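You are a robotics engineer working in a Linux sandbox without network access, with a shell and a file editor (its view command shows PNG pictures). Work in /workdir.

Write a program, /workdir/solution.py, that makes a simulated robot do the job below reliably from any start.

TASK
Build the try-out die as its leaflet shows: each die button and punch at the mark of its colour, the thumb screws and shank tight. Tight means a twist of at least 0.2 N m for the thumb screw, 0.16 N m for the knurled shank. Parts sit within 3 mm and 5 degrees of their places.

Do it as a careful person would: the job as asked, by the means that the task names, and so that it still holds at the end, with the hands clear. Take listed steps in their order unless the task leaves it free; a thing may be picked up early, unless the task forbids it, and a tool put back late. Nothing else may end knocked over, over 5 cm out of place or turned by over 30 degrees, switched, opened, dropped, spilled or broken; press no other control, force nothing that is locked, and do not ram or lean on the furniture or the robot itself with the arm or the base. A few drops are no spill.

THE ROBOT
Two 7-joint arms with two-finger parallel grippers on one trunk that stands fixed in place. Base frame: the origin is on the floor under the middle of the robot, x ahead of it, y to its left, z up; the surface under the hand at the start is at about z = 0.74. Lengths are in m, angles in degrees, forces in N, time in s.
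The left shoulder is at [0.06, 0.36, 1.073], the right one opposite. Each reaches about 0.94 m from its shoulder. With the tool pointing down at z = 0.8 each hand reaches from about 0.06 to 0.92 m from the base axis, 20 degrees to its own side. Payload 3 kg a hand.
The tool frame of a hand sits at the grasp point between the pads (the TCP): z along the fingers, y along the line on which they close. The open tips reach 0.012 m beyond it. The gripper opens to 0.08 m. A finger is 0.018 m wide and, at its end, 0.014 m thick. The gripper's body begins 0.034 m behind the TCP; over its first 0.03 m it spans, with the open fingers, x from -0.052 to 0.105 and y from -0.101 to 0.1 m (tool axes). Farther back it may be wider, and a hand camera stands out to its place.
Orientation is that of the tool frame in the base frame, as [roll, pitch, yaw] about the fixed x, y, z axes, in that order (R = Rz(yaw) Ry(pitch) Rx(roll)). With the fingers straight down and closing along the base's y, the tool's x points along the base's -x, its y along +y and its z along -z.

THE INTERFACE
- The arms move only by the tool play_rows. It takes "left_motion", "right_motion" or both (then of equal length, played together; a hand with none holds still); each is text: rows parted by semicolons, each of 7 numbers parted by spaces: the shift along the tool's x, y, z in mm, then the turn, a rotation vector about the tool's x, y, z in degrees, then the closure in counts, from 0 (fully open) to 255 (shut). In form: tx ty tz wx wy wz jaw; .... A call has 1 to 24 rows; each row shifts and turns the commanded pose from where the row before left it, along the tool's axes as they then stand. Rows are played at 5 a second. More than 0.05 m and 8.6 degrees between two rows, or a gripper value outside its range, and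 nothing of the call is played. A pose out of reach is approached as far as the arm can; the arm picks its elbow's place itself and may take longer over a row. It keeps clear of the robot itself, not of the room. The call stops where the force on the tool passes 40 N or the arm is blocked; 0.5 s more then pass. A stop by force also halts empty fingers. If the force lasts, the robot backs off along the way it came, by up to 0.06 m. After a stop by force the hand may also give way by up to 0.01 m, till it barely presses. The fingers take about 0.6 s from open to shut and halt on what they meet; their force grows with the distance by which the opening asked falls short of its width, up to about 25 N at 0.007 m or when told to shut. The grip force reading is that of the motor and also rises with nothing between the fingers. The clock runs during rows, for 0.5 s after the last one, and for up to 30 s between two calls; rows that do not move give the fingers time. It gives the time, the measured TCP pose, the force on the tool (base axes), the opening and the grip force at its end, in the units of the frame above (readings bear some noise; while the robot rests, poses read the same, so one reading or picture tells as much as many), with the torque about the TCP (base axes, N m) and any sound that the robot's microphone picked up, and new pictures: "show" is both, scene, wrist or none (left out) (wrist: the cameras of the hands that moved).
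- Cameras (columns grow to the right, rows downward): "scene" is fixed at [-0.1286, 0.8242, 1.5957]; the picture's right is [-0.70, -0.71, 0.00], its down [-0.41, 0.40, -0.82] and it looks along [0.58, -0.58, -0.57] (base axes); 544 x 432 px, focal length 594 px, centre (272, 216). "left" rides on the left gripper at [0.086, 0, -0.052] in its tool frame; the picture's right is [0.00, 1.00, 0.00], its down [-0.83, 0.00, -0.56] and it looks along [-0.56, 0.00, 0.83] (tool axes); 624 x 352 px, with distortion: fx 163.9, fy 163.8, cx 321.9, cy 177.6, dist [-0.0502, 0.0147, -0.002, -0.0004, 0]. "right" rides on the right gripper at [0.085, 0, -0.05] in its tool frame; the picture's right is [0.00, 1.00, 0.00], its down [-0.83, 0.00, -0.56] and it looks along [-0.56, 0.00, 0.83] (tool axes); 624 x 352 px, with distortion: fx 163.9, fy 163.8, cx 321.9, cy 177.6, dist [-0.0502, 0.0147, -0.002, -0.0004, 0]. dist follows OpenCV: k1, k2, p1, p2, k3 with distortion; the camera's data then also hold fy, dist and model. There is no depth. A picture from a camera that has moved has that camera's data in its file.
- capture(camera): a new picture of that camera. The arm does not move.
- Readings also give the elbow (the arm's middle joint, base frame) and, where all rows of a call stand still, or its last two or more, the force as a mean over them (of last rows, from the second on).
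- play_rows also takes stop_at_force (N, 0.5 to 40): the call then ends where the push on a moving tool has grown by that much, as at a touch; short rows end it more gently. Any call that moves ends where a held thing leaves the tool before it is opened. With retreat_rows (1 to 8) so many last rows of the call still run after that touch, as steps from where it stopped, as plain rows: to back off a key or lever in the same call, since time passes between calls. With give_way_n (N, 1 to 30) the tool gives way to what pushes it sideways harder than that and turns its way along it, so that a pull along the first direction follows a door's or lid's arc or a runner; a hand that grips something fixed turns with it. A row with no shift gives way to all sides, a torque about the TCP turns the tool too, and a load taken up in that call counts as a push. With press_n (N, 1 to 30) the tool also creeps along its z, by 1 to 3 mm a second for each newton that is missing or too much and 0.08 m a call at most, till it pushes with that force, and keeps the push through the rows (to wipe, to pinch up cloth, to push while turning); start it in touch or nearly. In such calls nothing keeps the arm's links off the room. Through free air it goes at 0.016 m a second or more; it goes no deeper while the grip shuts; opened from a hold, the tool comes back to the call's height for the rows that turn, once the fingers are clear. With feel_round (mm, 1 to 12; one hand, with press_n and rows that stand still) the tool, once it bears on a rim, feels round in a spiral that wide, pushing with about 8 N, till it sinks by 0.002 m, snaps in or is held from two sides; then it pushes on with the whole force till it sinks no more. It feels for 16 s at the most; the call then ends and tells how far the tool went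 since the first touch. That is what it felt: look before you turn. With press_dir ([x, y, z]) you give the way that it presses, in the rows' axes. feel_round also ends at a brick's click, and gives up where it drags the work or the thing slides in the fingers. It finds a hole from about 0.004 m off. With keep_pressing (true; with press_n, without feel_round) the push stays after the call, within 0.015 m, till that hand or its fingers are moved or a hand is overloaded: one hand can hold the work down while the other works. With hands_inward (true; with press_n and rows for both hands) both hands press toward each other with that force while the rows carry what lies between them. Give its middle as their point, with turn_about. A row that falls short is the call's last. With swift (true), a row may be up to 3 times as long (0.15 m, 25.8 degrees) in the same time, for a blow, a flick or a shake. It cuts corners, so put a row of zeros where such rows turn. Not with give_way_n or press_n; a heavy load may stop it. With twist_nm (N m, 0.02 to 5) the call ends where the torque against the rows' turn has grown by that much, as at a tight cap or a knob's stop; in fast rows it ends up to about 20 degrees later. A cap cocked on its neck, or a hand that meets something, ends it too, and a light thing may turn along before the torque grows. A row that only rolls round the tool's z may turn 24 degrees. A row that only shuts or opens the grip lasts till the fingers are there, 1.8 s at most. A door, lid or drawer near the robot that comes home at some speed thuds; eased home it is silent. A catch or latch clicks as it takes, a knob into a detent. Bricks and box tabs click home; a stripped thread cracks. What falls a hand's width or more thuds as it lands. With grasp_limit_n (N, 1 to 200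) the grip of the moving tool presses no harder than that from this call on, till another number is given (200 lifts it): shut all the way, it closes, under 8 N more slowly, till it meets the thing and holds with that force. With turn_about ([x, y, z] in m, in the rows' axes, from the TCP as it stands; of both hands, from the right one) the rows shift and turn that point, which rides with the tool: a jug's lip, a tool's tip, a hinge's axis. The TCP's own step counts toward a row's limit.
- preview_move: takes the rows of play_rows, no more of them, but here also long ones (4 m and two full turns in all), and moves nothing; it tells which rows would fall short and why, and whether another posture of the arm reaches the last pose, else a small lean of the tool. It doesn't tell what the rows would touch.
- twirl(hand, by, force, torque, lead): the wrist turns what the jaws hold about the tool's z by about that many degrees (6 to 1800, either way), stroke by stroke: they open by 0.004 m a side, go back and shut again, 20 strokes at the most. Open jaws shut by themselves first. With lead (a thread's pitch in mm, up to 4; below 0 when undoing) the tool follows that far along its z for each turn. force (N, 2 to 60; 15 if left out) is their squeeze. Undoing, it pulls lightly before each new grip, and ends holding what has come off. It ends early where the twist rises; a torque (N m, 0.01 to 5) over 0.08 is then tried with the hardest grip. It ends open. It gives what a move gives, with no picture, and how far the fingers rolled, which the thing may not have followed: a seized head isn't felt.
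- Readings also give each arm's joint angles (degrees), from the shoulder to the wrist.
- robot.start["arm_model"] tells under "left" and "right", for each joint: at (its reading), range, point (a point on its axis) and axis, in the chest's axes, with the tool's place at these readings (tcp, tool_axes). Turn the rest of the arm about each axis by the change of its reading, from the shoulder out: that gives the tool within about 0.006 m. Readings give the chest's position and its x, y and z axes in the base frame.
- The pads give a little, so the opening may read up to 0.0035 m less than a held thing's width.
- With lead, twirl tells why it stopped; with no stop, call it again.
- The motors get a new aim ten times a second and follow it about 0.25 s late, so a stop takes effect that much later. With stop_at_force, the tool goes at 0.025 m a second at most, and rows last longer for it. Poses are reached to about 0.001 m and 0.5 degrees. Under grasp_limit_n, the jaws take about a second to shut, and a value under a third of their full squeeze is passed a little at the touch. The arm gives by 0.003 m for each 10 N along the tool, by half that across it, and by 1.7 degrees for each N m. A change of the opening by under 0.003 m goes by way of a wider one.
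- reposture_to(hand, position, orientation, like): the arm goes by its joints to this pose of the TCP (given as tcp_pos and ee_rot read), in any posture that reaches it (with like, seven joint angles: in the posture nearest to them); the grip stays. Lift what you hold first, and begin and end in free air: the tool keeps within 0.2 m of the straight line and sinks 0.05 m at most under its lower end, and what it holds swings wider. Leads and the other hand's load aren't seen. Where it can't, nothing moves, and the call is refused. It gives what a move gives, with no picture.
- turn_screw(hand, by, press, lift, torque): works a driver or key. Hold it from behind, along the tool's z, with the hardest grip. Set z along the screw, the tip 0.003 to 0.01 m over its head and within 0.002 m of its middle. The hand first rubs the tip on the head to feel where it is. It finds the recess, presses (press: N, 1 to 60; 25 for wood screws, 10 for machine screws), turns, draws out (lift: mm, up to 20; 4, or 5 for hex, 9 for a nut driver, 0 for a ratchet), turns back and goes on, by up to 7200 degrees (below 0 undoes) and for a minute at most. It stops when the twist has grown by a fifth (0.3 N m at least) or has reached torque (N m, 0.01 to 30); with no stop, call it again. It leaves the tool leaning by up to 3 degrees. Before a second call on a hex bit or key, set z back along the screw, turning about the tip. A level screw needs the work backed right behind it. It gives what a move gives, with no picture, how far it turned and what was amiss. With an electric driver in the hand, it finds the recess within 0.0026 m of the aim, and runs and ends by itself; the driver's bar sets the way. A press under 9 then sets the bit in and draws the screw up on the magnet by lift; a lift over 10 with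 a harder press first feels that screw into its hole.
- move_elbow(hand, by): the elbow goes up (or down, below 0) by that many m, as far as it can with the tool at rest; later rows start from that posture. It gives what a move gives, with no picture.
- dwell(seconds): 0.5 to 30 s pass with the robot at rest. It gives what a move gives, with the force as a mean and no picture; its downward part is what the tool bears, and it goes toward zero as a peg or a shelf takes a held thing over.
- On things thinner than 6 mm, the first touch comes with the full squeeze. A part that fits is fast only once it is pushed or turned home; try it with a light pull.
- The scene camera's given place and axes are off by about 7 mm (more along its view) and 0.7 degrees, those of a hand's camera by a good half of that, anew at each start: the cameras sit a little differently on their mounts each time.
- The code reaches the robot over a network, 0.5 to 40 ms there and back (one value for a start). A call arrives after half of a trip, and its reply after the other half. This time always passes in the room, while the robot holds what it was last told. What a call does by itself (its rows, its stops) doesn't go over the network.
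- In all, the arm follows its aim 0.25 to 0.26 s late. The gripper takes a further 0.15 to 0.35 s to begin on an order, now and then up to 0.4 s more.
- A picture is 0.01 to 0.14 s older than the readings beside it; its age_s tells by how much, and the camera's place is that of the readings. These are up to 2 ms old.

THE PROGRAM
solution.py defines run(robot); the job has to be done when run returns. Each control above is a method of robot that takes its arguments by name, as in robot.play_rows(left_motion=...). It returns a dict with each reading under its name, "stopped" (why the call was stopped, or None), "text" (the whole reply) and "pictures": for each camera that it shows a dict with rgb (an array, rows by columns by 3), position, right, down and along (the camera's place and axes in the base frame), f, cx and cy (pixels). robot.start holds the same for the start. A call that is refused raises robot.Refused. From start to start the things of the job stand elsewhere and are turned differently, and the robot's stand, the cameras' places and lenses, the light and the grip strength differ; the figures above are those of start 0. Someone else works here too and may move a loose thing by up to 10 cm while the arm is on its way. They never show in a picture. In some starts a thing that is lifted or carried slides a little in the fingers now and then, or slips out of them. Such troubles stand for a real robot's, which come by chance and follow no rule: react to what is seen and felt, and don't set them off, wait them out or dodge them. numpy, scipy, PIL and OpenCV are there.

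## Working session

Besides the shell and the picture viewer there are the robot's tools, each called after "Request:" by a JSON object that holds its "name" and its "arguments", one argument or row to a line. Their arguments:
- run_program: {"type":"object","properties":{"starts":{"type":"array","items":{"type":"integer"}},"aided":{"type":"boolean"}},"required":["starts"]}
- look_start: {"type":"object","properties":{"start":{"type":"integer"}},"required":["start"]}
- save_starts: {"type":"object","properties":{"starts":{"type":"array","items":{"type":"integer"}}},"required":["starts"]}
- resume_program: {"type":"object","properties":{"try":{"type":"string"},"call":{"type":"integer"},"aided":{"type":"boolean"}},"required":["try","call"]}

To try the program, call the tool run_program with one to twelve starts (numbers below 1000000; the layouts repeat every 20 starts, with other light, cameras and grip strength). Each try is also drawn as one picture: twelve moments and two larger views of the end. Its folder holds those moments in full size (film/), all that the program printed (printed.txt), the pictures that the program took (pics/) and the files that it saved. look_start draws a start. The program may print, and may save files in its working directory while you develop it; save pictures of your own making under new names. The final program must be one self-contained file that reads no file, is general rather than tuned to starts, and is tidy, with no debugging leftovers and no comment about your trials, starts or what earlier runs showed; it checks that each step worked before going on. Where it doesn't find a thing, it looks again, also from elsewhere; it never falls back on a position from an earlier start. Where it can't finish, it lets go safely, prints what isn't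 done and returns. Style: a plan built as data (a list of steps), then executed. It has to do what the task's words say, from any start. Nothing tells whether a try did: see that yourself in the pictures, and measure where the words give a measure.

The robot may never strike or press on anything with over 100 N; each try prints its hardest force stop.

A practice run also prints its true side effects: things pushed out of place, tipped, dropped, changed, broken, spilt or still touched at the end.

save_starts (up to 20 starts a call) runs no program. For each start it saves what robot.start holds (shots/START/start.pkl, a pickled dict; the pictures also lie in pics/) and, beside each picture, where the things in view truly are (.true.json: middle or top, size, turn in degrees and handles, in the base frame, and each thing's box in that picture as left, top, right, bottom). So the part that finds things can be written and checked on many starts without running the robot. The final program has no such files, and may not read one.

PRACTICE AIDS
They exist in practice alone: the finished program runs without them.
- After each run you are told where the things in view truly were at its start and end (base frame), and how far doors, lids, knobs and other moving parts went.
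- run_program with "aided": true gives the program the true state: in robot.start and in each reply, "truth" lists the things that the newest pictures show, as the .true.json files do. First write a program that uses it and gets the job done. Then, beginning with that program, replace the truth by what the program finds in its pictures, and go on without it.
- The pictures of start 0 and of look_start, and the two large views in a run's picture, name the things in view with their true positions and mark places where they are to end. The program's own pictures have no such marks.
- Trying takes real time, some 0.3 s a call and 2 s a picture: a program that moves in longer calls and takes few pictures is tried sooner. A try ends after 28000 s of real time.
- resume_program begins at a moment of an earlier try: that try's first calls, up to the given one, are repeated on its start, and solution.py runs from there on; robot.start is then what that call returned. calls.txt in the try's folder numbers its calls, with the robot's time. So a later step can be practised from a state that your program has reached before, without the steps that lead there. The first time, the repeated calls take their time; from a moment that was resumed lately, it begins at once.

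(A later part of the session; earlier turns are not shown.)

```bash
cd /workdir; tail -5 /tmp/train_d.txt; ps aux | grep train | head -3; wc -l src/*.py dev/*.py; ls data | head -30
```

```text
14074 0.278 rec 94 98 98 92 50 87 99 98 99 91 94 prec 99 98 99 96 80 80 91 93 90 61 33
28573 0.245 rec 96 99 98 96 72 90 96 99 98 97 92 prec 99 99 99 99 92 94 99 93 94 73 42
43526 0.207 rec 98 99 98 95 85 95 99 98 99 95 94 prec 99 99 99 97 87 88 94 96 92 82 68
agent     5854  0.0  0.0   4320  2640 ?        S    17:31   0:00 grep train
   280 src/10_geometry.py
    93 src/20_things.py
   303 src/30_vision.py
   128 src/40_arm.py
   181 src/50_scene.py
   388 src/60_planning.py
   377 src/70_job.py
   144 src/90_network.py
    47 dev/arm0.py
    30 dev/ba.py
    30 dev/ba2.py
    19 dev/c1.py
     7 dev/c2.py
    15 dev/c3.py
     9 dev/c4.py
    17 dev/cheat.py
    41 dev/d1.py
    32 dev/dims.py
    22 dev/e1.py
    22 dev/e2.py
    22 dev/e3.py
    19 dev/e4.py
    21 dev/e5.py
    12 dev/e6.py
     9 dev/e7.py
    47 dev/e8.py
    52 dev/e9.py
     9 dev/ed.py
    25 dev/exp_common.py
     4 dev/export.py
    25 dev/gt.py
    67 dev/label.py
    51 dev/lib0.py
    39 dev/load.py
    71 dev/logtail.py
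     9 dev/m1.py
    13 dev/m2.py
     9 dev/m3.py
    22 dev/m4.py
     6 dev/m5.py
   118 dev/meas.py
    13 dev/mont.py
    28 dev/p1.py
    24 dev/p2.py
    19 dev/rl.py
    19 dev/shank.py
    10 dev/summ.py
     6 dev/t1.py
    15 dev/t10.py
    13 dev/t2.py
    13 dev/t3.py
    21 dev/t4.py
    32 dev/t5.py
    17 dev/t6.py
    60 dev/t7.py
    10 dev/t8.py
    22 dev/t9.py
    94 dev/train.py
    40 dev/v0.py
    15 dev/why.py
  3306 total
a.net
a1.net
b.net
c.net
d.net
img
```

```bash
cd /workdir; cat src/00*.py 2>/dev/null; cat src/10_geometry.py src/20_things.py
```

```text
import base64
import collections
import contextlib
import dataclasses
import functools
import itertools
import zlib

import cv2
import numpy as np
from scipy import ndimage
from scipy.spatial.transform import Rotation

MM = 0.001
UP = np.array([0.0, 0.0, 1.0])


# ------------------------------------------------------------------ geometry

def frame(position=(0, 0, 0), axes=None):
    """A pose as a 4 x 4 matrix."""
    pose = np.eye(4)
    pose[:3, 3] = position
    if axes is not None:
        pose[:3, :3] = axes
    return pose


def turn(axis, degrees):
    """A pose that only turns, about "x", "y" or "z"."""
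    i, j = {"x": (1, 2), "y": (2, 0), "z": (0, 1)}[axis]
    cos, sin = np.cos(np.radians(degrees)), np.sin(np.radians(degrees))
    pose = np.eye(4)
    pose[i, i], pose[i, j], pose[j, i], pose[j, j] = cos, -sin, sin, cos
    return pose


def inverse(pose):
    return np.linalg.inv(pose)


def apply(pose, points):
    """The points as the pose carries them; with a stack of poses, one set of points for each."""
    shift = pose[:3, 3] if pose.ndim == 2 else pose[:, None, :3, 3]
    return np.asarray(points) @ np.swapaxes(pose[..., :3, :3], -1, -2) + shift


def shifted(pose, by):
    return frame(by) @ pose


def nudged(pose, step):
    """The pose shifted by step[:3] and turned in place by step[3:], both in base axes."""
    return frame(pose[:3, 3] + step[:3], cv2.Rodrigues(np.asarray(step[3:], float))[0] @ pose[:3, :3])


def step_between(start, end):
    """The step for which nudged(start, step) is end."""
    rotation = Rotation.from_matrix(end[:3, :3] @ start[:3, :3].T)
    return np.r_[end[:3, 3] - start[:3, 3], rotation.as_rotvec()]


def mismatch(a, b):
    """How far apart two poses are, in metres; a degree counts as a millimetre."""
    step = step_between(a, b)
    return max(norm(step[:3]), np.degrees(norm(step[3:])) * MM)


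def along_lines(knots, metres, degrees):
    """Poses on the straight lines from knot to knot, at most so far apart, and closer at both ends."""
    steps = [step_between(a, b) for a, b in zip(knots, knots[1:])]
    marks = np.cumsum([0] + [max(norm(step[:3]) / metres, np.degrees(norm(step[3:])) / degrees, 1e-6) for step in steps])
    strides = np.ones(int(np.ceil(marks[-1])))
    if len(strides) > 1:
        strides = np.r_[0.4, strides[1:], 0.6, 0.2]
    stops = np.interp(np.cumsum(strides) / strides.sum() * marks[-1], marks, range(len(knots)))[:-1]
    return np.array([nudged(knots[int(at)], steps[int(at)] * (at % 1)) for at in stops] + [knots[-1]])


def norm(vectors):
    return np.sqrt(np.sum(np.square(vectors), axis=-1))


def unit(vectors):
    return vectors / np.maximum(norm(vectors), 1e-12)[..., None]


def heading(vector):
    return np.degrees(np.arctan2(vector[1], vector[0]))


def angle_between(a, b):
    return np.degrees(np.arccos(np.clip(unit(a) @ unit(b), -1, 1)))


def wrapped(degrees, period=360):
    return (degrees + period / 2) % period - period / 2


def spread(low, high, spacing):
    """The middles of the equal pieces, each about `spacing` long, into which a span is cut."""
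    count = max(1, round((high - low) / spacing))
    return low + (np.arange(count) + 0.5) / count * (high - low)


def lattice(xs, ys, zs):
    return np.stack(np.meshgrid(xs, ys, zs, indexing="ij"), -1)


def line_samples(a, b, spacing):
    """Points inside a segment, each with its direction."""
    along = np.subtract(b, a)
    return [(*(a + unit(along) * run), *unit(along)) for run in spread(0, norm(along), spacing)]


def circle_samples(x, y, z, radius):
    """Points on a level circle, each with its tangent."""
    a = np.arange(20) * np.pi / 10
    return np.c_[x + radius * np.cos(a), y + radius * np.sin(a), z + 0 * a, -np.sin(a), np.cos(a), 0 * a]


def box_distance(gaps):
    """The signed distance of a point that is this far outside each of a few crossed slabs."""
    return np.sqrt(sum(np.maximum(gap, 0) ** 2 for gap in gaps)) + np.minimum(functools.reduce(np.maximum, gaps), 0)


class Shape:
    """A rigid body of boxes and upright cylinders, with upright holes and flat marks. Given in mm.

    boxes and marks: (x0, x1, y0, y1, z0, z1); rounds and holes: (x, y, z0, z1, radius).
    """

    def __init__(self, boxes=(), rounds=(), holes=(), marks=(), spacing=3.0):
        self.boxes, self.marks = np.reshape(boxes, (-1, 3, 2)) * MM, np.reshape(marks, (-1, 3, 2)) * MM
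        self.rounds, self.holes = np.reshape(rounds, (-1, 5)) * MM, np.reshape(holes, (-1, 5)) * MM
        self.spacing = spacing * MM
        edges = [circle_samples(x, y, z, r) for x, y, z0, z1, r in (*self.rounds, *self.holes) for z in (z0, z1)]
        for box in (*self.boxes, *self.marks):
            for a, b in itertools.combinations(sorted(set(itertools.product(*box))), 2):
                if np.count_nonzero(np.subtract(a, b)) == 1:
                    edges.append(line_samples(a, b, self.spacing))
        self.edges = np.vstack(edges)
        corners = [corner for box in self.boxes for corner in itertools.product(*box)]
        self.hull = np.vstack([self.edges[:, :3], np.reshape(corners, (-1, 3))])
        self.low, self.high = self.hull.min(0), self.hull.max(0)
        self.middle, self.size = (self.low + self.high) / 2, self.high - self.low
        self.reach = norm(self.hull - self.middle).max()

    def skin(self):
        """Points spread evenly over the outside, the normal at each, and whether it lies over a bore."""
        samples = []
        for box, axis, side in itertools.product(self.boxes, range(3), range(2)):
            spans = [[box[k, side]] if k == axis else spread(*box[k], self.spacing) for k in range(3)]
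            samples += [(*point, *np.eye(3)[axis] * (2 * side - 1)) for point in itertools.product(*spans)]
        for x, y, z0, z1, radius in self.rounds:
            rings = [(radius, z, 1, 0) for z in spread(z0, z1, self.spacing)]
            rings += [(r, z, 0, up) for r in spread(0, radius, self.spacing) for z, up in ((z0, -1), (z1, 1))]
            samples += [(x + r * np.cos(a), y + r * np.sin(a), z, out * np.cos(a), out * np.sin(a), up)
                        for r, z, out, up in rings for a in spread(0, 2 * np.pi, self.spacing / r) + z / MM]
        points, normals = np.hsplit(np.array(samples), 2)
        outside = self.distance(points + normals * MM / 10) > 0
        return points[outside], normals[outside], self.distance(points[outside]) > MM / 10

    def hit(self, eye, rays, grow=0.0):
        """At which multiple of each ray from the eye the body is first met (inf: never). Holes count as filled."""
        rays = np.ascontiguousarray(rays.T) + 1e-12

        def slab(axis, low, high):
            a, b = (low - grow - eye[axis]) / rays[axis], (high + grow - eye[axis]) / rays[axis]
            return np.minimum(a, b), np.maximum(a, b)

        def tube(x, y, radius):
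            off, flat = eye[:2] - (x, y), rays[0] ** 2 + rays[1] ** 2
            nearest = -(off @ rays[:2]) / flat
            half = np.sqrt(np.maximum(nearest ** 2 - (off @ off - (radius + grow) ** 2) / flat, 0))
            return nearest - half, nearest + half

        first = np.full(rays.shape[1], np.inf)
        for spans in itertools.chain(([slab(axis, *box[axis]) for axis in range(3)] for box in self.boxes),
                                     ([tube(x, y, r), slab(2, z0, z1)] for x, y, z0, z1, r in self.rounds)):
            enter = functools.reduce(np.maximum, [span[0] for span in spans])
            leave = functools.reduce(np.minimum, [span[1] for span in spans])
            first = np.where((enter < leave) & (leave > 0), np.minimum(first, enter), first)
        return first

    def distance(self, points, limit=np.inf):
        """The distance of each point from the body, below 0 inside, up to a limit."""
        points = np.ascontiguousarray(np.moveaxis(points, -1, 0))
        low, high = points.reshape(3, -1).min(1) - limit, points.reshape(3, -1).max(1) + limit

        def from_rounds(rounds):
            for x, y, z0, z1, r in rounds:
                if low[0] < x + r and x - r < high[0] and low[1] < y + r and y - r < high[1] and low[2] < z1:
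                    yield box_distance([np.hypot(points[0] - x, points[1] - y) - r,
                                        np.maximum(z0 - points[2], points[2] - z1)])

        boxes = [box_distance([np.maximum(a - along, along - b) for along, (a, b) in zip(points, box)])
                 for box in self.boxes[np.all((self.boxes[..., 1] > low) & (self.boxes[..., 0] < high), 1)]]
        nearest = functools.reduce(np.minimum, [*boxes, *from_rounds(self.rounds)], np.full(points.shape[1:], limit))
        for hole in from_rounds(self.holes + np.array([0, 0, -MM, 3 * MM, 0])):
            nearest = np.maximum(nearest, -hole)
        return nearest

    def outline(self, eye):
        """The edge points, with tangents, that an eye at this place can see."""
        samples = [self.edges]
        for x, y, z0, z1, radius in self.rounds:
            off = eye[:2] - (x, y)
            if norm(off) > 1.5 * radius:
                for side in (-1, 1):
                    a = np.arctan2(off[1], off[0]) + side * np.arccos(radius / norm(off))
                    foot = (x + radius * np.cos(a), y + radius * np.sin(a))
                    samples.append(line_samples((*foot, z0), (*foot, z1), self.spacing))
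        samples = np.vstack(samples)
        return samples[self.hit(eye, samples[:, :3] - eye, -0.05 * MM) > 1]


class Body:
    """A kind of thing at a pose in the base frame."""

    def __init__(self, kind, pose, movable=False):
        self.kind, self.shape, self.pose = kind, kind.shape, pose
        self.movable = movable  # plans may count on its being put aside first

    @property
    def middle(self):
        return apply(self.pose, self.shape.middle)

    @property
    def sight(self):
        """The point to look at."""
        return self.middle + UP * max(self.hull[:, 2].max() - self.middle[2] - 4 * MM, 0)

    @property
    def hull(self):
        return apply(self.pose, self.shape.hull)

    @property
    def tilt(self):
        return angle_between(self.pose[:3, 2], UP)

    def hit(self, eye, rays, grow=0.0):
        """How far each ray of length 1 runs from the eye to the body (inf: it misses)."""
        first = np.full(len(rays), np.inf, np.float32)
        to_middle = (self.middle - eye).astype(rays.dtype)
        near = to_middle @ to_middle - (rays @ to_middle) ** 2 < (self.shape.reach + 2 * grow) ** 2
        if near.any():
            first[near] = self.shape.hit(apply(inverse(self.pose), eye), rays[near] @ self.pose[:3, :3], grow)
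        return first

    def distance(self, points, limit=np.inf):
        return self.shape.distance(apply(inverse(self.pose), points), limit)

    def gaps(self, shape, poses, limit):
        """How far a shape stays from this body at each of these poses, up to a limit."""
        to_here = inverse(self.pose) @ poses
        to_there, gaps = inverse(to_here), np.full(len(poses), limit)
        middles = apply(to_here, [shape.middle])[:, 0]
        near = self.shape.distance(middles) < shape.reach + limit
        near &= shape.distance(apply(to_there, [self.shape.middle])[:, 0]) < self.shape.reach + limit
        if near.any():
            close = np.all((self.shape.hull > middles[near].min(0) - shape.reach - limit)
                           & (self.shape.hull < middles[near].max(0) + shape.reach + limit), 1)
            if close.any():
                gaps[near] = shape.distance(apply(to_there[near], self.shape.hull[close]), limit).min(1)
            back = self.shape.distance(apply(to_here[near], shape.hull), limit).min(1)
            gaps[near] = np.minimum(gaps[near], back)
        return gaps

    def outline(self, eye):
        samples = self.shape.outline(apply(inverse(self.pose), eye))
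        return apply(self.pose, samples[:, :3]), samples[:, 3:] @ self.pose[:3, :3].T


def move_together(bodies, pose):
    """Gives the first body that pose; the others ride along with it."""
    motion = pose @ inverse(bodies[0].pose)
    for body in bodies:
        body.pose = motion @ body.pose


# ------------------------------------------------------------------ the things of the job

ROOM, SLATE, GREEN, BLUE, STEEL, DARK, ORANGE, GOLD, RED, BLACK, SILVER = range(11)


@dataclasses.dataclass(frozen=True, eq=False)
class Kind:
    """A kind of thing. A part stands on z = 0 the way up that it is fitted."""

    name: str
    colour: int
    shape: Shape
    grips: tuple = ()         # at which heights (mm) the fingers may hold it
    ends_alike: bool = False  # it may be fitted either way up
    stands: bool = True       # it stands safely on a flat place

    @property
    def is_round(self):
        return not len(self.shape.boxes)


def button(name, colour, bore):
    shape = Shape(rounds=[(0, 0, 0, 20, 8)], holes=[(0, 0, 0, 20, bore)], spacing=2.5)
    return Kind(f"{name} die button", colour, shape, (16, 12), ends_alike=True)


def punch(name, colour, tip):
    shape = Shape(rounds=[(0, 0, 0, 14, tip), (0, 0, 14, 51, 5.5), (0, 0, 51, 59, 7.5)], spacing=2.5)
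    return Kind(f"{name} punch", colour, shape, (55, 39), stands=False)


BUTTONS = button("gold", GOLD, 2.8), button("black", BLACK, 4), button("silver", SILVER, 5)
PUNCHES = punch("gold", GOLD, 2.5), punch("black", BLACK, 3.5), punch("silver", SILVER, 4.5)
COLLAR = Kind("brass collar", GOLD, Shape(rounds=[(0, 0, 0, 16, 12)], holes=[(0, 0, 0, 16, 7)]), (12, 8), True)
SPRING = Kind("die spring", RED, Shape(rounds=[(0, 0, 0, 30, 10.8)], holes=[(0, 0, 0, 30, 7)]), (26, 22, 17), True)
SCREW = Kind("thumb screw", SILVER, Shape(rounds=[(0, 0, 0, 24, 3), (0, 0, 24, 32, 6.5), (0, 0, 32, 42, 12.5)],
                                          spacing=2.5), (37,), stands=False)
SHANK = Kind("knurled shank", BLACK, Shape(rounds=[(0, 0, 0, 40, 12.5)], holes=[(0, 0, 0, 12, 5)]), (34, 27, 20, 8))

STATIONS, POSTS, SCREW_HOLES = (-25, 0, 25), (-76, 76), (-48, 48)
SHOE = Kind("die shoe", BLUE, Shape(
    boxes=[(-100, 100, -40, 40, 0, 22)], rounds=[(x, 0, 22, 103, 6) for x in POSTS],
    holes=[(x, 0, 14, 22, 8.9) for x in STATIONS], marks=[(x - 6, x + 6, -33, -27, 22, 22) for x in STATIONS],
    spacing=5))
GUIDE_PLATE = Kind("guide plate", STEEL, Shape(
    boxes=[(-90, 90, -20, 20, 0, 10)], holes=[(x, 0, 0, 10, r) for x, r in zip(POSTS + STATIONS, (7, 7, 3.9, 4.9, 5.9))],
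    marks=[(x - 6, x + 6, -18, -12, 10, 10) for x in STATIONS[:2]], spacing=5), (5,))
PUNCH_PLATE = Kind("punch plate", DARK, Shape(
    boxes=[(-90, 90, -20, 20, 0, 12)],
    holes=[(x, 0, 0, 12, 7) for x in POSTS + STATIONS] + [(x, 0, 0, 12, 4.3) for x in SCREW_HOLES], spacing=5), (6,))
TOP_PLATE = Kind("top plate", ORANGE, Shape(
    boxes=[(-62, 62, -20, 20, 0, 16)], rounds=[(0, 0, 16, 26, 4)],
    holes=[(x, 0, 0, 9, 9) for x in STATIONS] + [(x, 0, 0, 16, 4.1) for x in SCREW_HOLES], spacing=5), (8, 14))
BARE_STEEL = {kind: Kind("posts or stud", SILVER, Shape(rounds=kind.shape.rounds / MM)) for kind in (SHOE, TOP_PLATE)}
PARTS = (GUIDE_PLATE, PUNCH_PLATE, TOP_PLATE, *BUTTONS, *PUNCHES, COLLAR, COLLAR, SPRING, SPRING, SCREW, SCREW, SHANK)

BENCH_Z = 0.74
BENCH = Kind("bench", SLATE, Shape(boxes=[(-216, 216, -636, 636, -30, 0)], spacing=25))
BENCH_IN_VIEW = Kind("bench", SLATE, Shape(
    boxes=[(-216, 10, -636, 636, -1, 0), (10, 216, -636, -400, -1, 0), (10, 216, 400, 636, -1, 0)], spacing=20))
WALLS = Kind("walls and shelf", ROOM, Shape(
    boxes=[(219, 400, -800, 900, -300, 900), (-800, 400, -800, -639, -300, 900), (110, 219, -380, 290, 310, 480)],
    spacing=200))
UNSEEN = Kind("what has not been looked at", ROOM, Shape(
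    boxes=[(-216, 216, -636, 636, 0, 115), (-800, 400, -800, -620, -300, 900)], spacing=200))
LEAFLET_STAND = Kind("leaflet", ROOM, Shape(boxes=[(0, 190, -210, 210, 0, 297)], spacing=10))
LEAFLET_ON_BENCH = frame((0.0125, 0, 0)) @ turn("y", 28)
TRAY = Kind("parts tray", GREEN, Shape(
    boxes=[(-100, 100, -120, 120, 0, 12), (63, 87, -35, 115, 47, 65), (63, 87, -35, -27, 12, 47),
           (63, 87, 107, 115, 12, 47), (-40, 40, -102, -78, 12, 38)],
    rounds=[(x, y, 12, 18, 3) for x, y in ((0, 95), (0, 36), (0, -26), (-72, -93), (-72, -45), (-72, 50), (-72, 95))],
    holes=[(75, y, 47, 65, 6.6) for y in (-10, 40, 90)] + [(x, -90, 13, 38, 3.9) for x in (-24, 24)], spacing=7))
TRAY_TOPS = (0, -90, 38), (75, 15, 65), (75, 65, 65)
HOLDERS = ([(75, y, 14) for y in (-10, 40, 90)], 51), ([(x, -90, 14) for x in (-24, 24)], 24)
SHOE_DRAG_RADIUS = 0.08
BOARD = Kind("plate board", GREEN, Shape(
    boxes=[(-100, 100, -100, 100, 0, 12), (-95, 95, -40, -30, 12, 22), (-95, 95, 30, 40, 12, 22)], spacing=7))

DOWN = turn("y", 180)
OPEN = 80 * MM
PALM = Kind("hand", ROOM, Shape(
    boxes=[(-23, 23, -103, 103, -60, -34), (-32, 32, -103, 103, -100, -60), (-52, -23, -17, 17, -83, -46),
           (72, 110, -14, 14, -84, -49), (30, 80, -8, 8, -100, -66)], rounds=[(0, 0, -270, -100, 48)], spacing=12))


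@functools.lru_cache(maxsize=None)
def fingers(opening_mm):
    half = opening_mm / 2
    return Kind("fingers", ROOM, Shape(
        boxes=[(-9, 9, half, half + 14, -7, 12), (-11, 11, half + 6, half + 25, -34, -7),
               (-9, 9, -half - 14, -half, -7, 12), (-11, 11, -half - 25, -half - 6, -34, -7)], spacing=5))
```

```bash
cd /workdir; cat src/30_vision.py
```

```text
# ------------------------------------------------------------------ pictures

DULL, BRIGHT, BORE = range(3)  # metal is bright where it mirrors what is above it


@functools.cache
def network():
    """The layers of a small convolutional network that tells what each pixel shows: weights and biases."""
    values = np.sinh(np.frombuffer(zlib.decompress(base64.b64decode(NETWORK)), np.int8) / 20) / 10
    layers = []
    for shape in [(3, 3, 3, 16)] + [(3, 3, 16, 16)] * 6 + [(16, 13)]:
        weights, biases, values = np.split(values.astype(np.float32), [np.prod(shape), np.prod(shape) + shape[-1]])
        layers.append((weights.reshape(shape), biases))
    return layers


def recognise(rgb):
    """For each pixel of a picture: how likely each colour is, and whether it is dull, bright or a bore."""
    def convolve(image, layer):
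        (weights, biases), (rows, columns) = network()[layer], image.shape[:2]
        padded = np.pad(image, ((1, 1), (1, 1), (0, 0)))
        return np.maximum(sum(padded[i:i + rows, j:j + columns] @ weights[i, j] for i, j in np.ndindex(3, 3)) + biases, 0)

    def level(image, depth):
        fine = convolve(image, min(1 + depth, 3))
        if depth == 4:
            return fine
        coarse = level(cv2.resize(fine, None, fx=0.5, fy=0.5), depth + 1)
        return convolve(fine + cv2.resize(coarse, fine.shape[1::-1], interpolation=cv2.INTER_NEAREST), max(6 - depth, 4))

    shades = np.log((rgb + 10) / 100) @ np.array([[1 / 3, 4, 0], [1 / 3, -4, -4], [1 / 3, 0, 4]], np.float32)
    weights, biases = network()[-1]
    odds = np.exp(np.clip(weights.T @ level(convolve(shades, 0), 0).reshape(-1, 16).T + biases[:, None], -60, 60))
    bright, bore = odds[-2:] / (1 + odds[-2:])
    return np.float16(odds[:-2] / odds[:-2].sum(0)), np.float16([1 - bright, bright * (1 - bore), bore])


class Camera:
    """A hand camera: its lens, and where it sits on the tool."""

    def __init__(self, picture, tool):
        self.focal, self.centre = np.array([picture["f"], picture["fy"]]), np.array([picture["cx"], picture["cy"]])
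        self.distortion = np.array(picture["dist"], float)
        axes = Rotation.from_matrix(np.transpose([picture[key] for key in ("right", "down", "along")])).as_matrix()
        self.mount = inverse(tool) @ frame(picture["position"], axes)
        self.rows, self.columns = picture["rgb"].shape[:2]
        pixels = np.indices((self.rows, self.columns))[::-1].reshape(2, -1).T
        flat = cv2.undistortPoints(((pixels - self.centre) / self.focal)[:, None], np.eye(3), self.distortion)[:, 0]
        self.rays = unit(np.c_[flat, np.ones(len(flat))]).astype(np.float32)

    def project(self, points):
        """The pixel (column, row) of each point in the camera's frame."""
        depth = np.maximum(points[..., 2], MM)
        x, y = np.clip(points[..., 0] / depth, -3, 3), np.clip(points[..., 1] / depth, -3, 3)
        k1, k2, p1, p2, k3 = self.distortion
        r2 = x * x + y * y
        radial = 1 + r2 * (k1 + r2 * (k2 + r2 * k3)) + 2 * p1 * y + 2 * p2 * x
        return np.stack([x * radial + p2 * r2, y * radial + p1 * r2], -1) * self.focal + self.centre


class View:
    """One picture of a hand camera. Its colours are balanced on the white body of the hand."""

    def __init__(self, picture, camera, tool, opening):
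        self.camera, self.tool = camera, tool
        self.fingers = Body(fingers(round(opening / MM)), tool)
        rgb = picture["rgb"].astype(np.float32)
        white = np.median(rgb[-14:, camera.columns // 3:-camera.columns // 3] + 1, axis=(0, 1))
        rgb *= 120 / np.median(rgb + 1) * white.mean() / white
        self.light = (rgb / 120) ** 2.2
        self.colours, self.sheens = recognise(rgb)

    @property
    def pose(self):
        return self.tool @ self.camera.mount

    @property
    def eye(self):
        return self.pose[:3, 3]

    def project(self, points):
        return self.camera.project(apply(inverse(self.pose), points))

    def frames(self, pixels):
        """Which of these pixels lie inside the picture."""
        columns, rows = pixels[..., 0], pixels[..., 1]
        return (columns > 20) & (columns < self.camera.columns - 20) & (rows > 3) & (rows < self.camera.rows - 3)

    def behind_hand(self, rays):
        """How far each ray runs till it meets the camera's own hand (inf: it passes)."""
        return np.where(rays @ self.tool[:3, 2] < 0.33, 0, self.fingers.hit(self.eye, rays, 1.5 * MM))

    def light_at(self, pixels):
        return cv2.remap(self.light, pixels.astype(np.float32), None, cv2.INTER_CUBIC)


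class Backdrop:
    """A view with the known bodies drawn into it: whatever differs from them is something new in front."""

    def __init__(self, view, bodies):
        self.view, self.eye = view, view.eye
        self.rays = view.camera.rays @ view.pose[:3, :3].T.astype(np.float32)
        self.depth = view.behind_hand(self.rays)
        self.colour = np.full(len(self.rays), ROOM, np.uint8)
        self.votes = {}
        for body in bodies:
            self.add(body)

    def add(self, body):
        depth = body.hit(self.eye, self.rays, MM if body.kind.is_round else 0)
        nearer = depth < self.depth
        self.depth[nearer], self.colour[nearer] = depth[nearer], body.kind.colour
        self.votes = {}
        if body.kind in BARE_STEEL:
            self.add(Body(BARE_STEEL[body.kind], body.pose))

    def evidence(self, points, colour, sheens=None):
        """For each point: whether it is in sight, and how its pixel speaks for (1) or against (-1) that colour."""
        view = self.view
        if colour not in self.votes:
            wanted, known = view.colours[colour].astype(np.float32), np.take_along_axis(view.colours, self.colour[None], 0)
            self.votes = {colour: np.where(self.colour == colour, 0.3 * wanted, 1.3 * wanted - 0.7 * known[0]) - 0.3}
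        pixels = view.project(points)
        seen = view.frames(pixels)
        index = np.rint(pixels).astype(int) @ (1, view.camera.columns) * seen
        seen &= norm(points - self.eye) < self.depth[index] + 2 * MM
        votes = self.votes[colour][index] * seen
        if sheens is not None:
            mirrors_bench = (sheens == DULL) & (colour == SILVER)
            votes *= np.where(votes > 0, 0.3 + 0.7 * view.sheens[sheens, index], 1 - 0.7 * mirrors_bench)
        return seen & (self.colour[index] != colour), votes


# ------------------------------------------------------------------ fitting shapes to pictures

def freedom(x=0.0, y=0.0, z=0.0, roll=0.0, pitch=0.0, yaw=0.0, axes=np.eye(3)):
    """The steps by which a pose may be off: mm along and degrees about the given axes, one to a row."""
    return np.r_[x * MM, y * MM, z * MM, np.radians([roll, pitch, yaw])][:, None] * np.kron(np.eye(2), axes.T)


MOUNT_FREEDOM = freedom(4, 4, 10, 0.7, 0.7, 0.7)


def match_edges(view, body, others, span):
    """The body's edge points in a view, their normals, how far along them an edge is seen, and how clearly."""
    eye = view.eye
    points, tangents = body.outline(eye)
    rays, ranges = unit(points - eye), norm(points - eye)
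    seen = view.frames(view.project(points)) & (view.behind_hand(rays) > ranges)
    for other in others:
        if other is not body and seen.any():
            seen &= other.hit(eye, rays) > ranges - 2 * MM
    if not seen.any():
        return np.zeros((0, 3)), np.zeros((0, 2)), np.zeros(0), np.zeros(0)
    points, pixels = points[seen], view.project(points[seen])
    normals = unit(view.project(points + tangents[seen] * MM / 10) - pixels)[:, ::-1] * (-1, 1)
    offsets = np.arange(-span - 1, span + 1.1, 0.5)
    light = view.light_at(pixels[:, None] + offsets[:, None] * normals[:, None])
    slope = norm(light[:, 2:] - light[:, :-2])
    before, here, after = slope[:, :-2], slope[:, 1:-1], slope[:, 2:]
    contrast = here / (norm(light[:, 2:-2]) + 0.15) * ((here > before) & (here >= after))
    best = np.arange(len(points)), np.argmax(contrast * np.exp(-(offsets[2:-2] / span) ** 2), 1)
    shift = 0.25 * (before - after)[best] / np.minimum((before - 2 * here + after)[best], -1e-9)
    clarity = contrast[best] ** 2 / (contrast[best] ** 2 + 0.08 ** 2)
    return points, normals, offsets[2:-2][best[1]] + np.clip(shift, -0.25, 0.25), clarity


def align(groups, views, others, spans, cameras=()):
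    """Moves each group of bodies, and the mounts of the given cameras, till the edges lie on those in the views.

    groups: pairs of (bodies that move as one, their freedom). spans: how many pixels are searched in each round.
    """
    freedoms = [free for _, free in groups] + [MOUNT_FREEDOM] * len(cameras)
    others = [*others, *(body for bodies, _ in groups for body in bodies)]
    total = np.zeros(6 * len(freedoms))
    for span in spans:
        normal, pull = np.eye(len(total)), -total
        for view, (index, (bodies, free)) in itertools.product(views, enumerate(groups)):
            for body in bodies:
                points, normals, offsets, clarity = match_edges(view, body, others, span)
                moved = view.project(points[:, None] + np.eye(3) * 1e-5) - view.project(points)[:, None]
                slope = np.einsum("nij,nj->ni", moved, normals) / 1e-5
                effect = np.zeros((len(points), len(freedoms), 6))
                effect[:, index] = np.c_[slope, np.cross(points - bodies[0].middle, slope)] @ free.T
                if view.camera in cameras:
                    slope, local = slope @ view.pose[:3, :3], apply(inverse(view.pose), points)
                    column = len(groups) + cameras.index(view.camera)
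                    effect[:, column] = -np.c_[slope, np.cross(local, slope)] @ MOUNT_FREEDOM.T
                effect = effect.reshape(len(points), len(total))
                weight = clarity / (1 + (offsets / (0.3 * span)) ** 2) / max(span / 1.5, 1) ** 2
                normal, pull = normal + effect.T @ (effect * weight[:, None]), pull + effect.T @ (weight * offsets)
        change = np.linalg.solve(normal, pull)
        total += change
        steps = [part @ free for part, free in zip(change.reshape(-1, 6), freedoms)]
        for (bodies, _), step in zip(groups, steps):
            move_together(bodies, nudged(frame(bodies[0].middle), step) @ shifted(bodies[0].pose, -bodies[0].middle))
        for camera, step in zip(cameras, steps[len(groups):]):
            camera.mount = camera.mount @ nudged(np.eye(4), step)


def agreement(bodies, views, others):
    """The share of the bodies' edges that lie on edges in the views."""
    offsets, clarity = np.hstack([match_edges(view, body, [*others, *bodies], 2)[2:] for view in views for body in bodies])
    return np.sum(clarity * np.exp(-offsets ** 2)) / (len(offsets) + 10)


def lock_on(bodies, free, views, others, guesses=()):
    """Aligns bodies that move as one: from where they are, else also from poses round about. Gives the agreement."""
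    def aligned(pose, span):
        move_together(bodies, pose)
        align([(bodies, free)], views, others, np.geomspace(span, 1.5, 4 + span // 3))
        return agreement(bodies, views, others), bodies[0].pose

    before, dice = bodies[0].pose, np.random.default_rng(0)
    share, pose = aligned(before, 4)
    if share < 0.6:
        guesses = [before, *guesses, *(nudged(before, step) for step in dice.normal(size=(8, 6)) @ free)]
        rival = max((aligned(guess, 18) for guess in guesses), key=lambda option: option[0])
        if rival[0] > share + 0.04:
            share, pose = rival
    move_together(bodies, pose)
    return share


def coverage(kind, poses, backdrops, place):
    """For each pose near a place: the area that looks like the kind less the area that does not, and the area in sight."""
    every = 1 + len(kind.shape.skin[0]) // 450
    points, normals, bores = (samples[::every] for samples in kind.shape.skin)
    points, normals = apply(poses, points), normals @ np.swapaxes(poses[:, :3, :3], 1, 2)
    score, whole = 0, 0
    for backdrop in backdrops:
        to_eye = backdrop.eye - points
        squareness = np.einsum("psk,psk->ps", to_eye, normals)
        area = np.maximum(squareness, 0) / norm(to_eye) ** 3
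        sheens = np.where(bores, BORE, 2 * squareness * normals[..., 2] > to_eye[..., 2]) if kind.is_round else None
        seen, votes = backdrop.evidence(points, kind.colour, sheens)
        score, whole = score + np.sum(area * votes, 1), whole + np.sum(area * seen, 1)
    patch = every * kind.shape.spacing ** 2 / sum(norm(backdrop.eye - place) ** -2 for backdrop in backdrops)
    return score * patch, whole * patch


def likeness(body, backdrops):
    """How well the views bear out a body: 1 if it is plainly there, -1 if it is plainly not, 0 if it is hidden."""
    score, whole = coverage(body.kind, body.pose[None], backdrops, body.middle)
    return score[0] / (whole[0] + 15 * MM ** 2)


def is_there(body, backdrops):
    """Whether the views bear out a body, and at least two of them each by itself."""
    return likeness(body, backdrops) > 0.25 and sum(likeness(body, [backdrop]) > 0.2 for backdrop in backdrops) > 1


def sightings(colour, backdrops, grid, blur):
    """The places of a grid where two or more views agree on something new of that colour, the plainest first."""
    votes, voters, loudest = 0, 0.3, 0
    for backdrop in backdrops:
        seen, value = backdrop.evidence(grid, colour)
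        weight = np.minimum(0.25 / norm(grid - backdrop.eye), 1) ** 2
        votes, voters, loudest = votes + weight * value, voters + weight * seen, np.maximum(loudest, weight * value)
    share = ndimage.gaussian_filter(np.maximum((votes - loudest) / voters, 0), blur)
    peaks = (share == ndimage.maximum_filter(share, np.round(4 * np.array(blur) + 1).astype(int))) & (share > 0.02)
    return grid[peaks][np.argsort(-share[peaks])]


def slant(poses):
    """By how many degrees each pose is off standing or lying flat."""
    return wrapped(np.degrees(np.arccos(np.clip(poses[:, 2, 2], -1, 1))), 90)


def plausibility(kind, poses, backdrops, place, support):
    """The coverage of each pose, less something where it leans, floats over its support or is sunk in it."""
    shape, score = kind.shape, coverage(kind, poses, backdrops, place)[0]
    if support:
        feelers = apply(poses, np.vstack([shape.hull[::3], np.linspace(shape.low, shape.high, 9) * UP]))
        gap = np.min([body.distance(feelers, 20 * MM) for body in support], axis=(0, 2))
        score -= 0.15 * np.abs(score) * (np.abs(slant(poses)) > 5) + np.maximum(np.abs(gap) - MM, 0) * shape.reach
    return score


def best_poses(kind, seeds, free, backdrops, support, rounds=14):
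    """Improves the likeliest of these poses by random trials. Gives those that differ, the best first."""
    shape, dice, place = kind.shape, np.random.default_rng(0), apply(seeds[0], kind.shape.middle)
    poses, scores = seeds, plausibility(kind, seeds, backdrops, place, support)
    for size, count in zip(np.geomspace(1, 0.1, rounds), np.geomspace(24, 4, rounds).astype(int)):
        order = np.argsort(-scores)
        best_of_each_tilt = np.sort(np.unique(np.round(poses[order, 2, 2] * 1.6), return_index=True)[1])
        order = np.r_[order[best_of_each_tilt], np.delete(order, best_of_each_tilt)][:count]
        tried = np.repeat(poses[order], 100 // len(order), 0)
        steps = dice.normal(size=(len(tried), 6)) * (dice.random((len(tried), 6)) < 0.7) @ free * size
        middles = apply(tried, [shape.middle])[:, 0] + steps[:, :3]
        tried[:, :3, :3] = Rotation.from_rotvec(steps[:, 3:]).as_matrix() @ tried[:, :3, :3]
        slight = np.radians(slant(tried))[:, None]
        righting = unit(np.cross(tried[:, :3, 2], UP)) * slight * (np.abs(slight) * shape.reach < 4 * MM)
        tried[:, :3, :3] = Rotation.from_rotvec(righting).as_matrix() @ tried[:, :3, :3]
        tried[:, :3, 3] = middles - tried[:, :3, :3] @ shape.middle
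        rated = np.c_[scores[order], plausibility(kind, tried, backdrops, place, support).reshape(len(order), -1)]
        tried = np.concatenate([poses[order, None], tried.reshape(len(order), -1, 4, 4)], 1)
        poses, scores = tried[np.arange(len(order)), rated.argmax(1)], rated.max(1)
    poses = poses[np.argsort(-scores)]
    ends = apply(poses, [shape.low * UP, shape.high * UP]).reshape(-1, 6)
    return [pose for index, pose in enumerate(poses) if np.all(norm(ends[:index] - ends[index]) > 4 * MM)]
```

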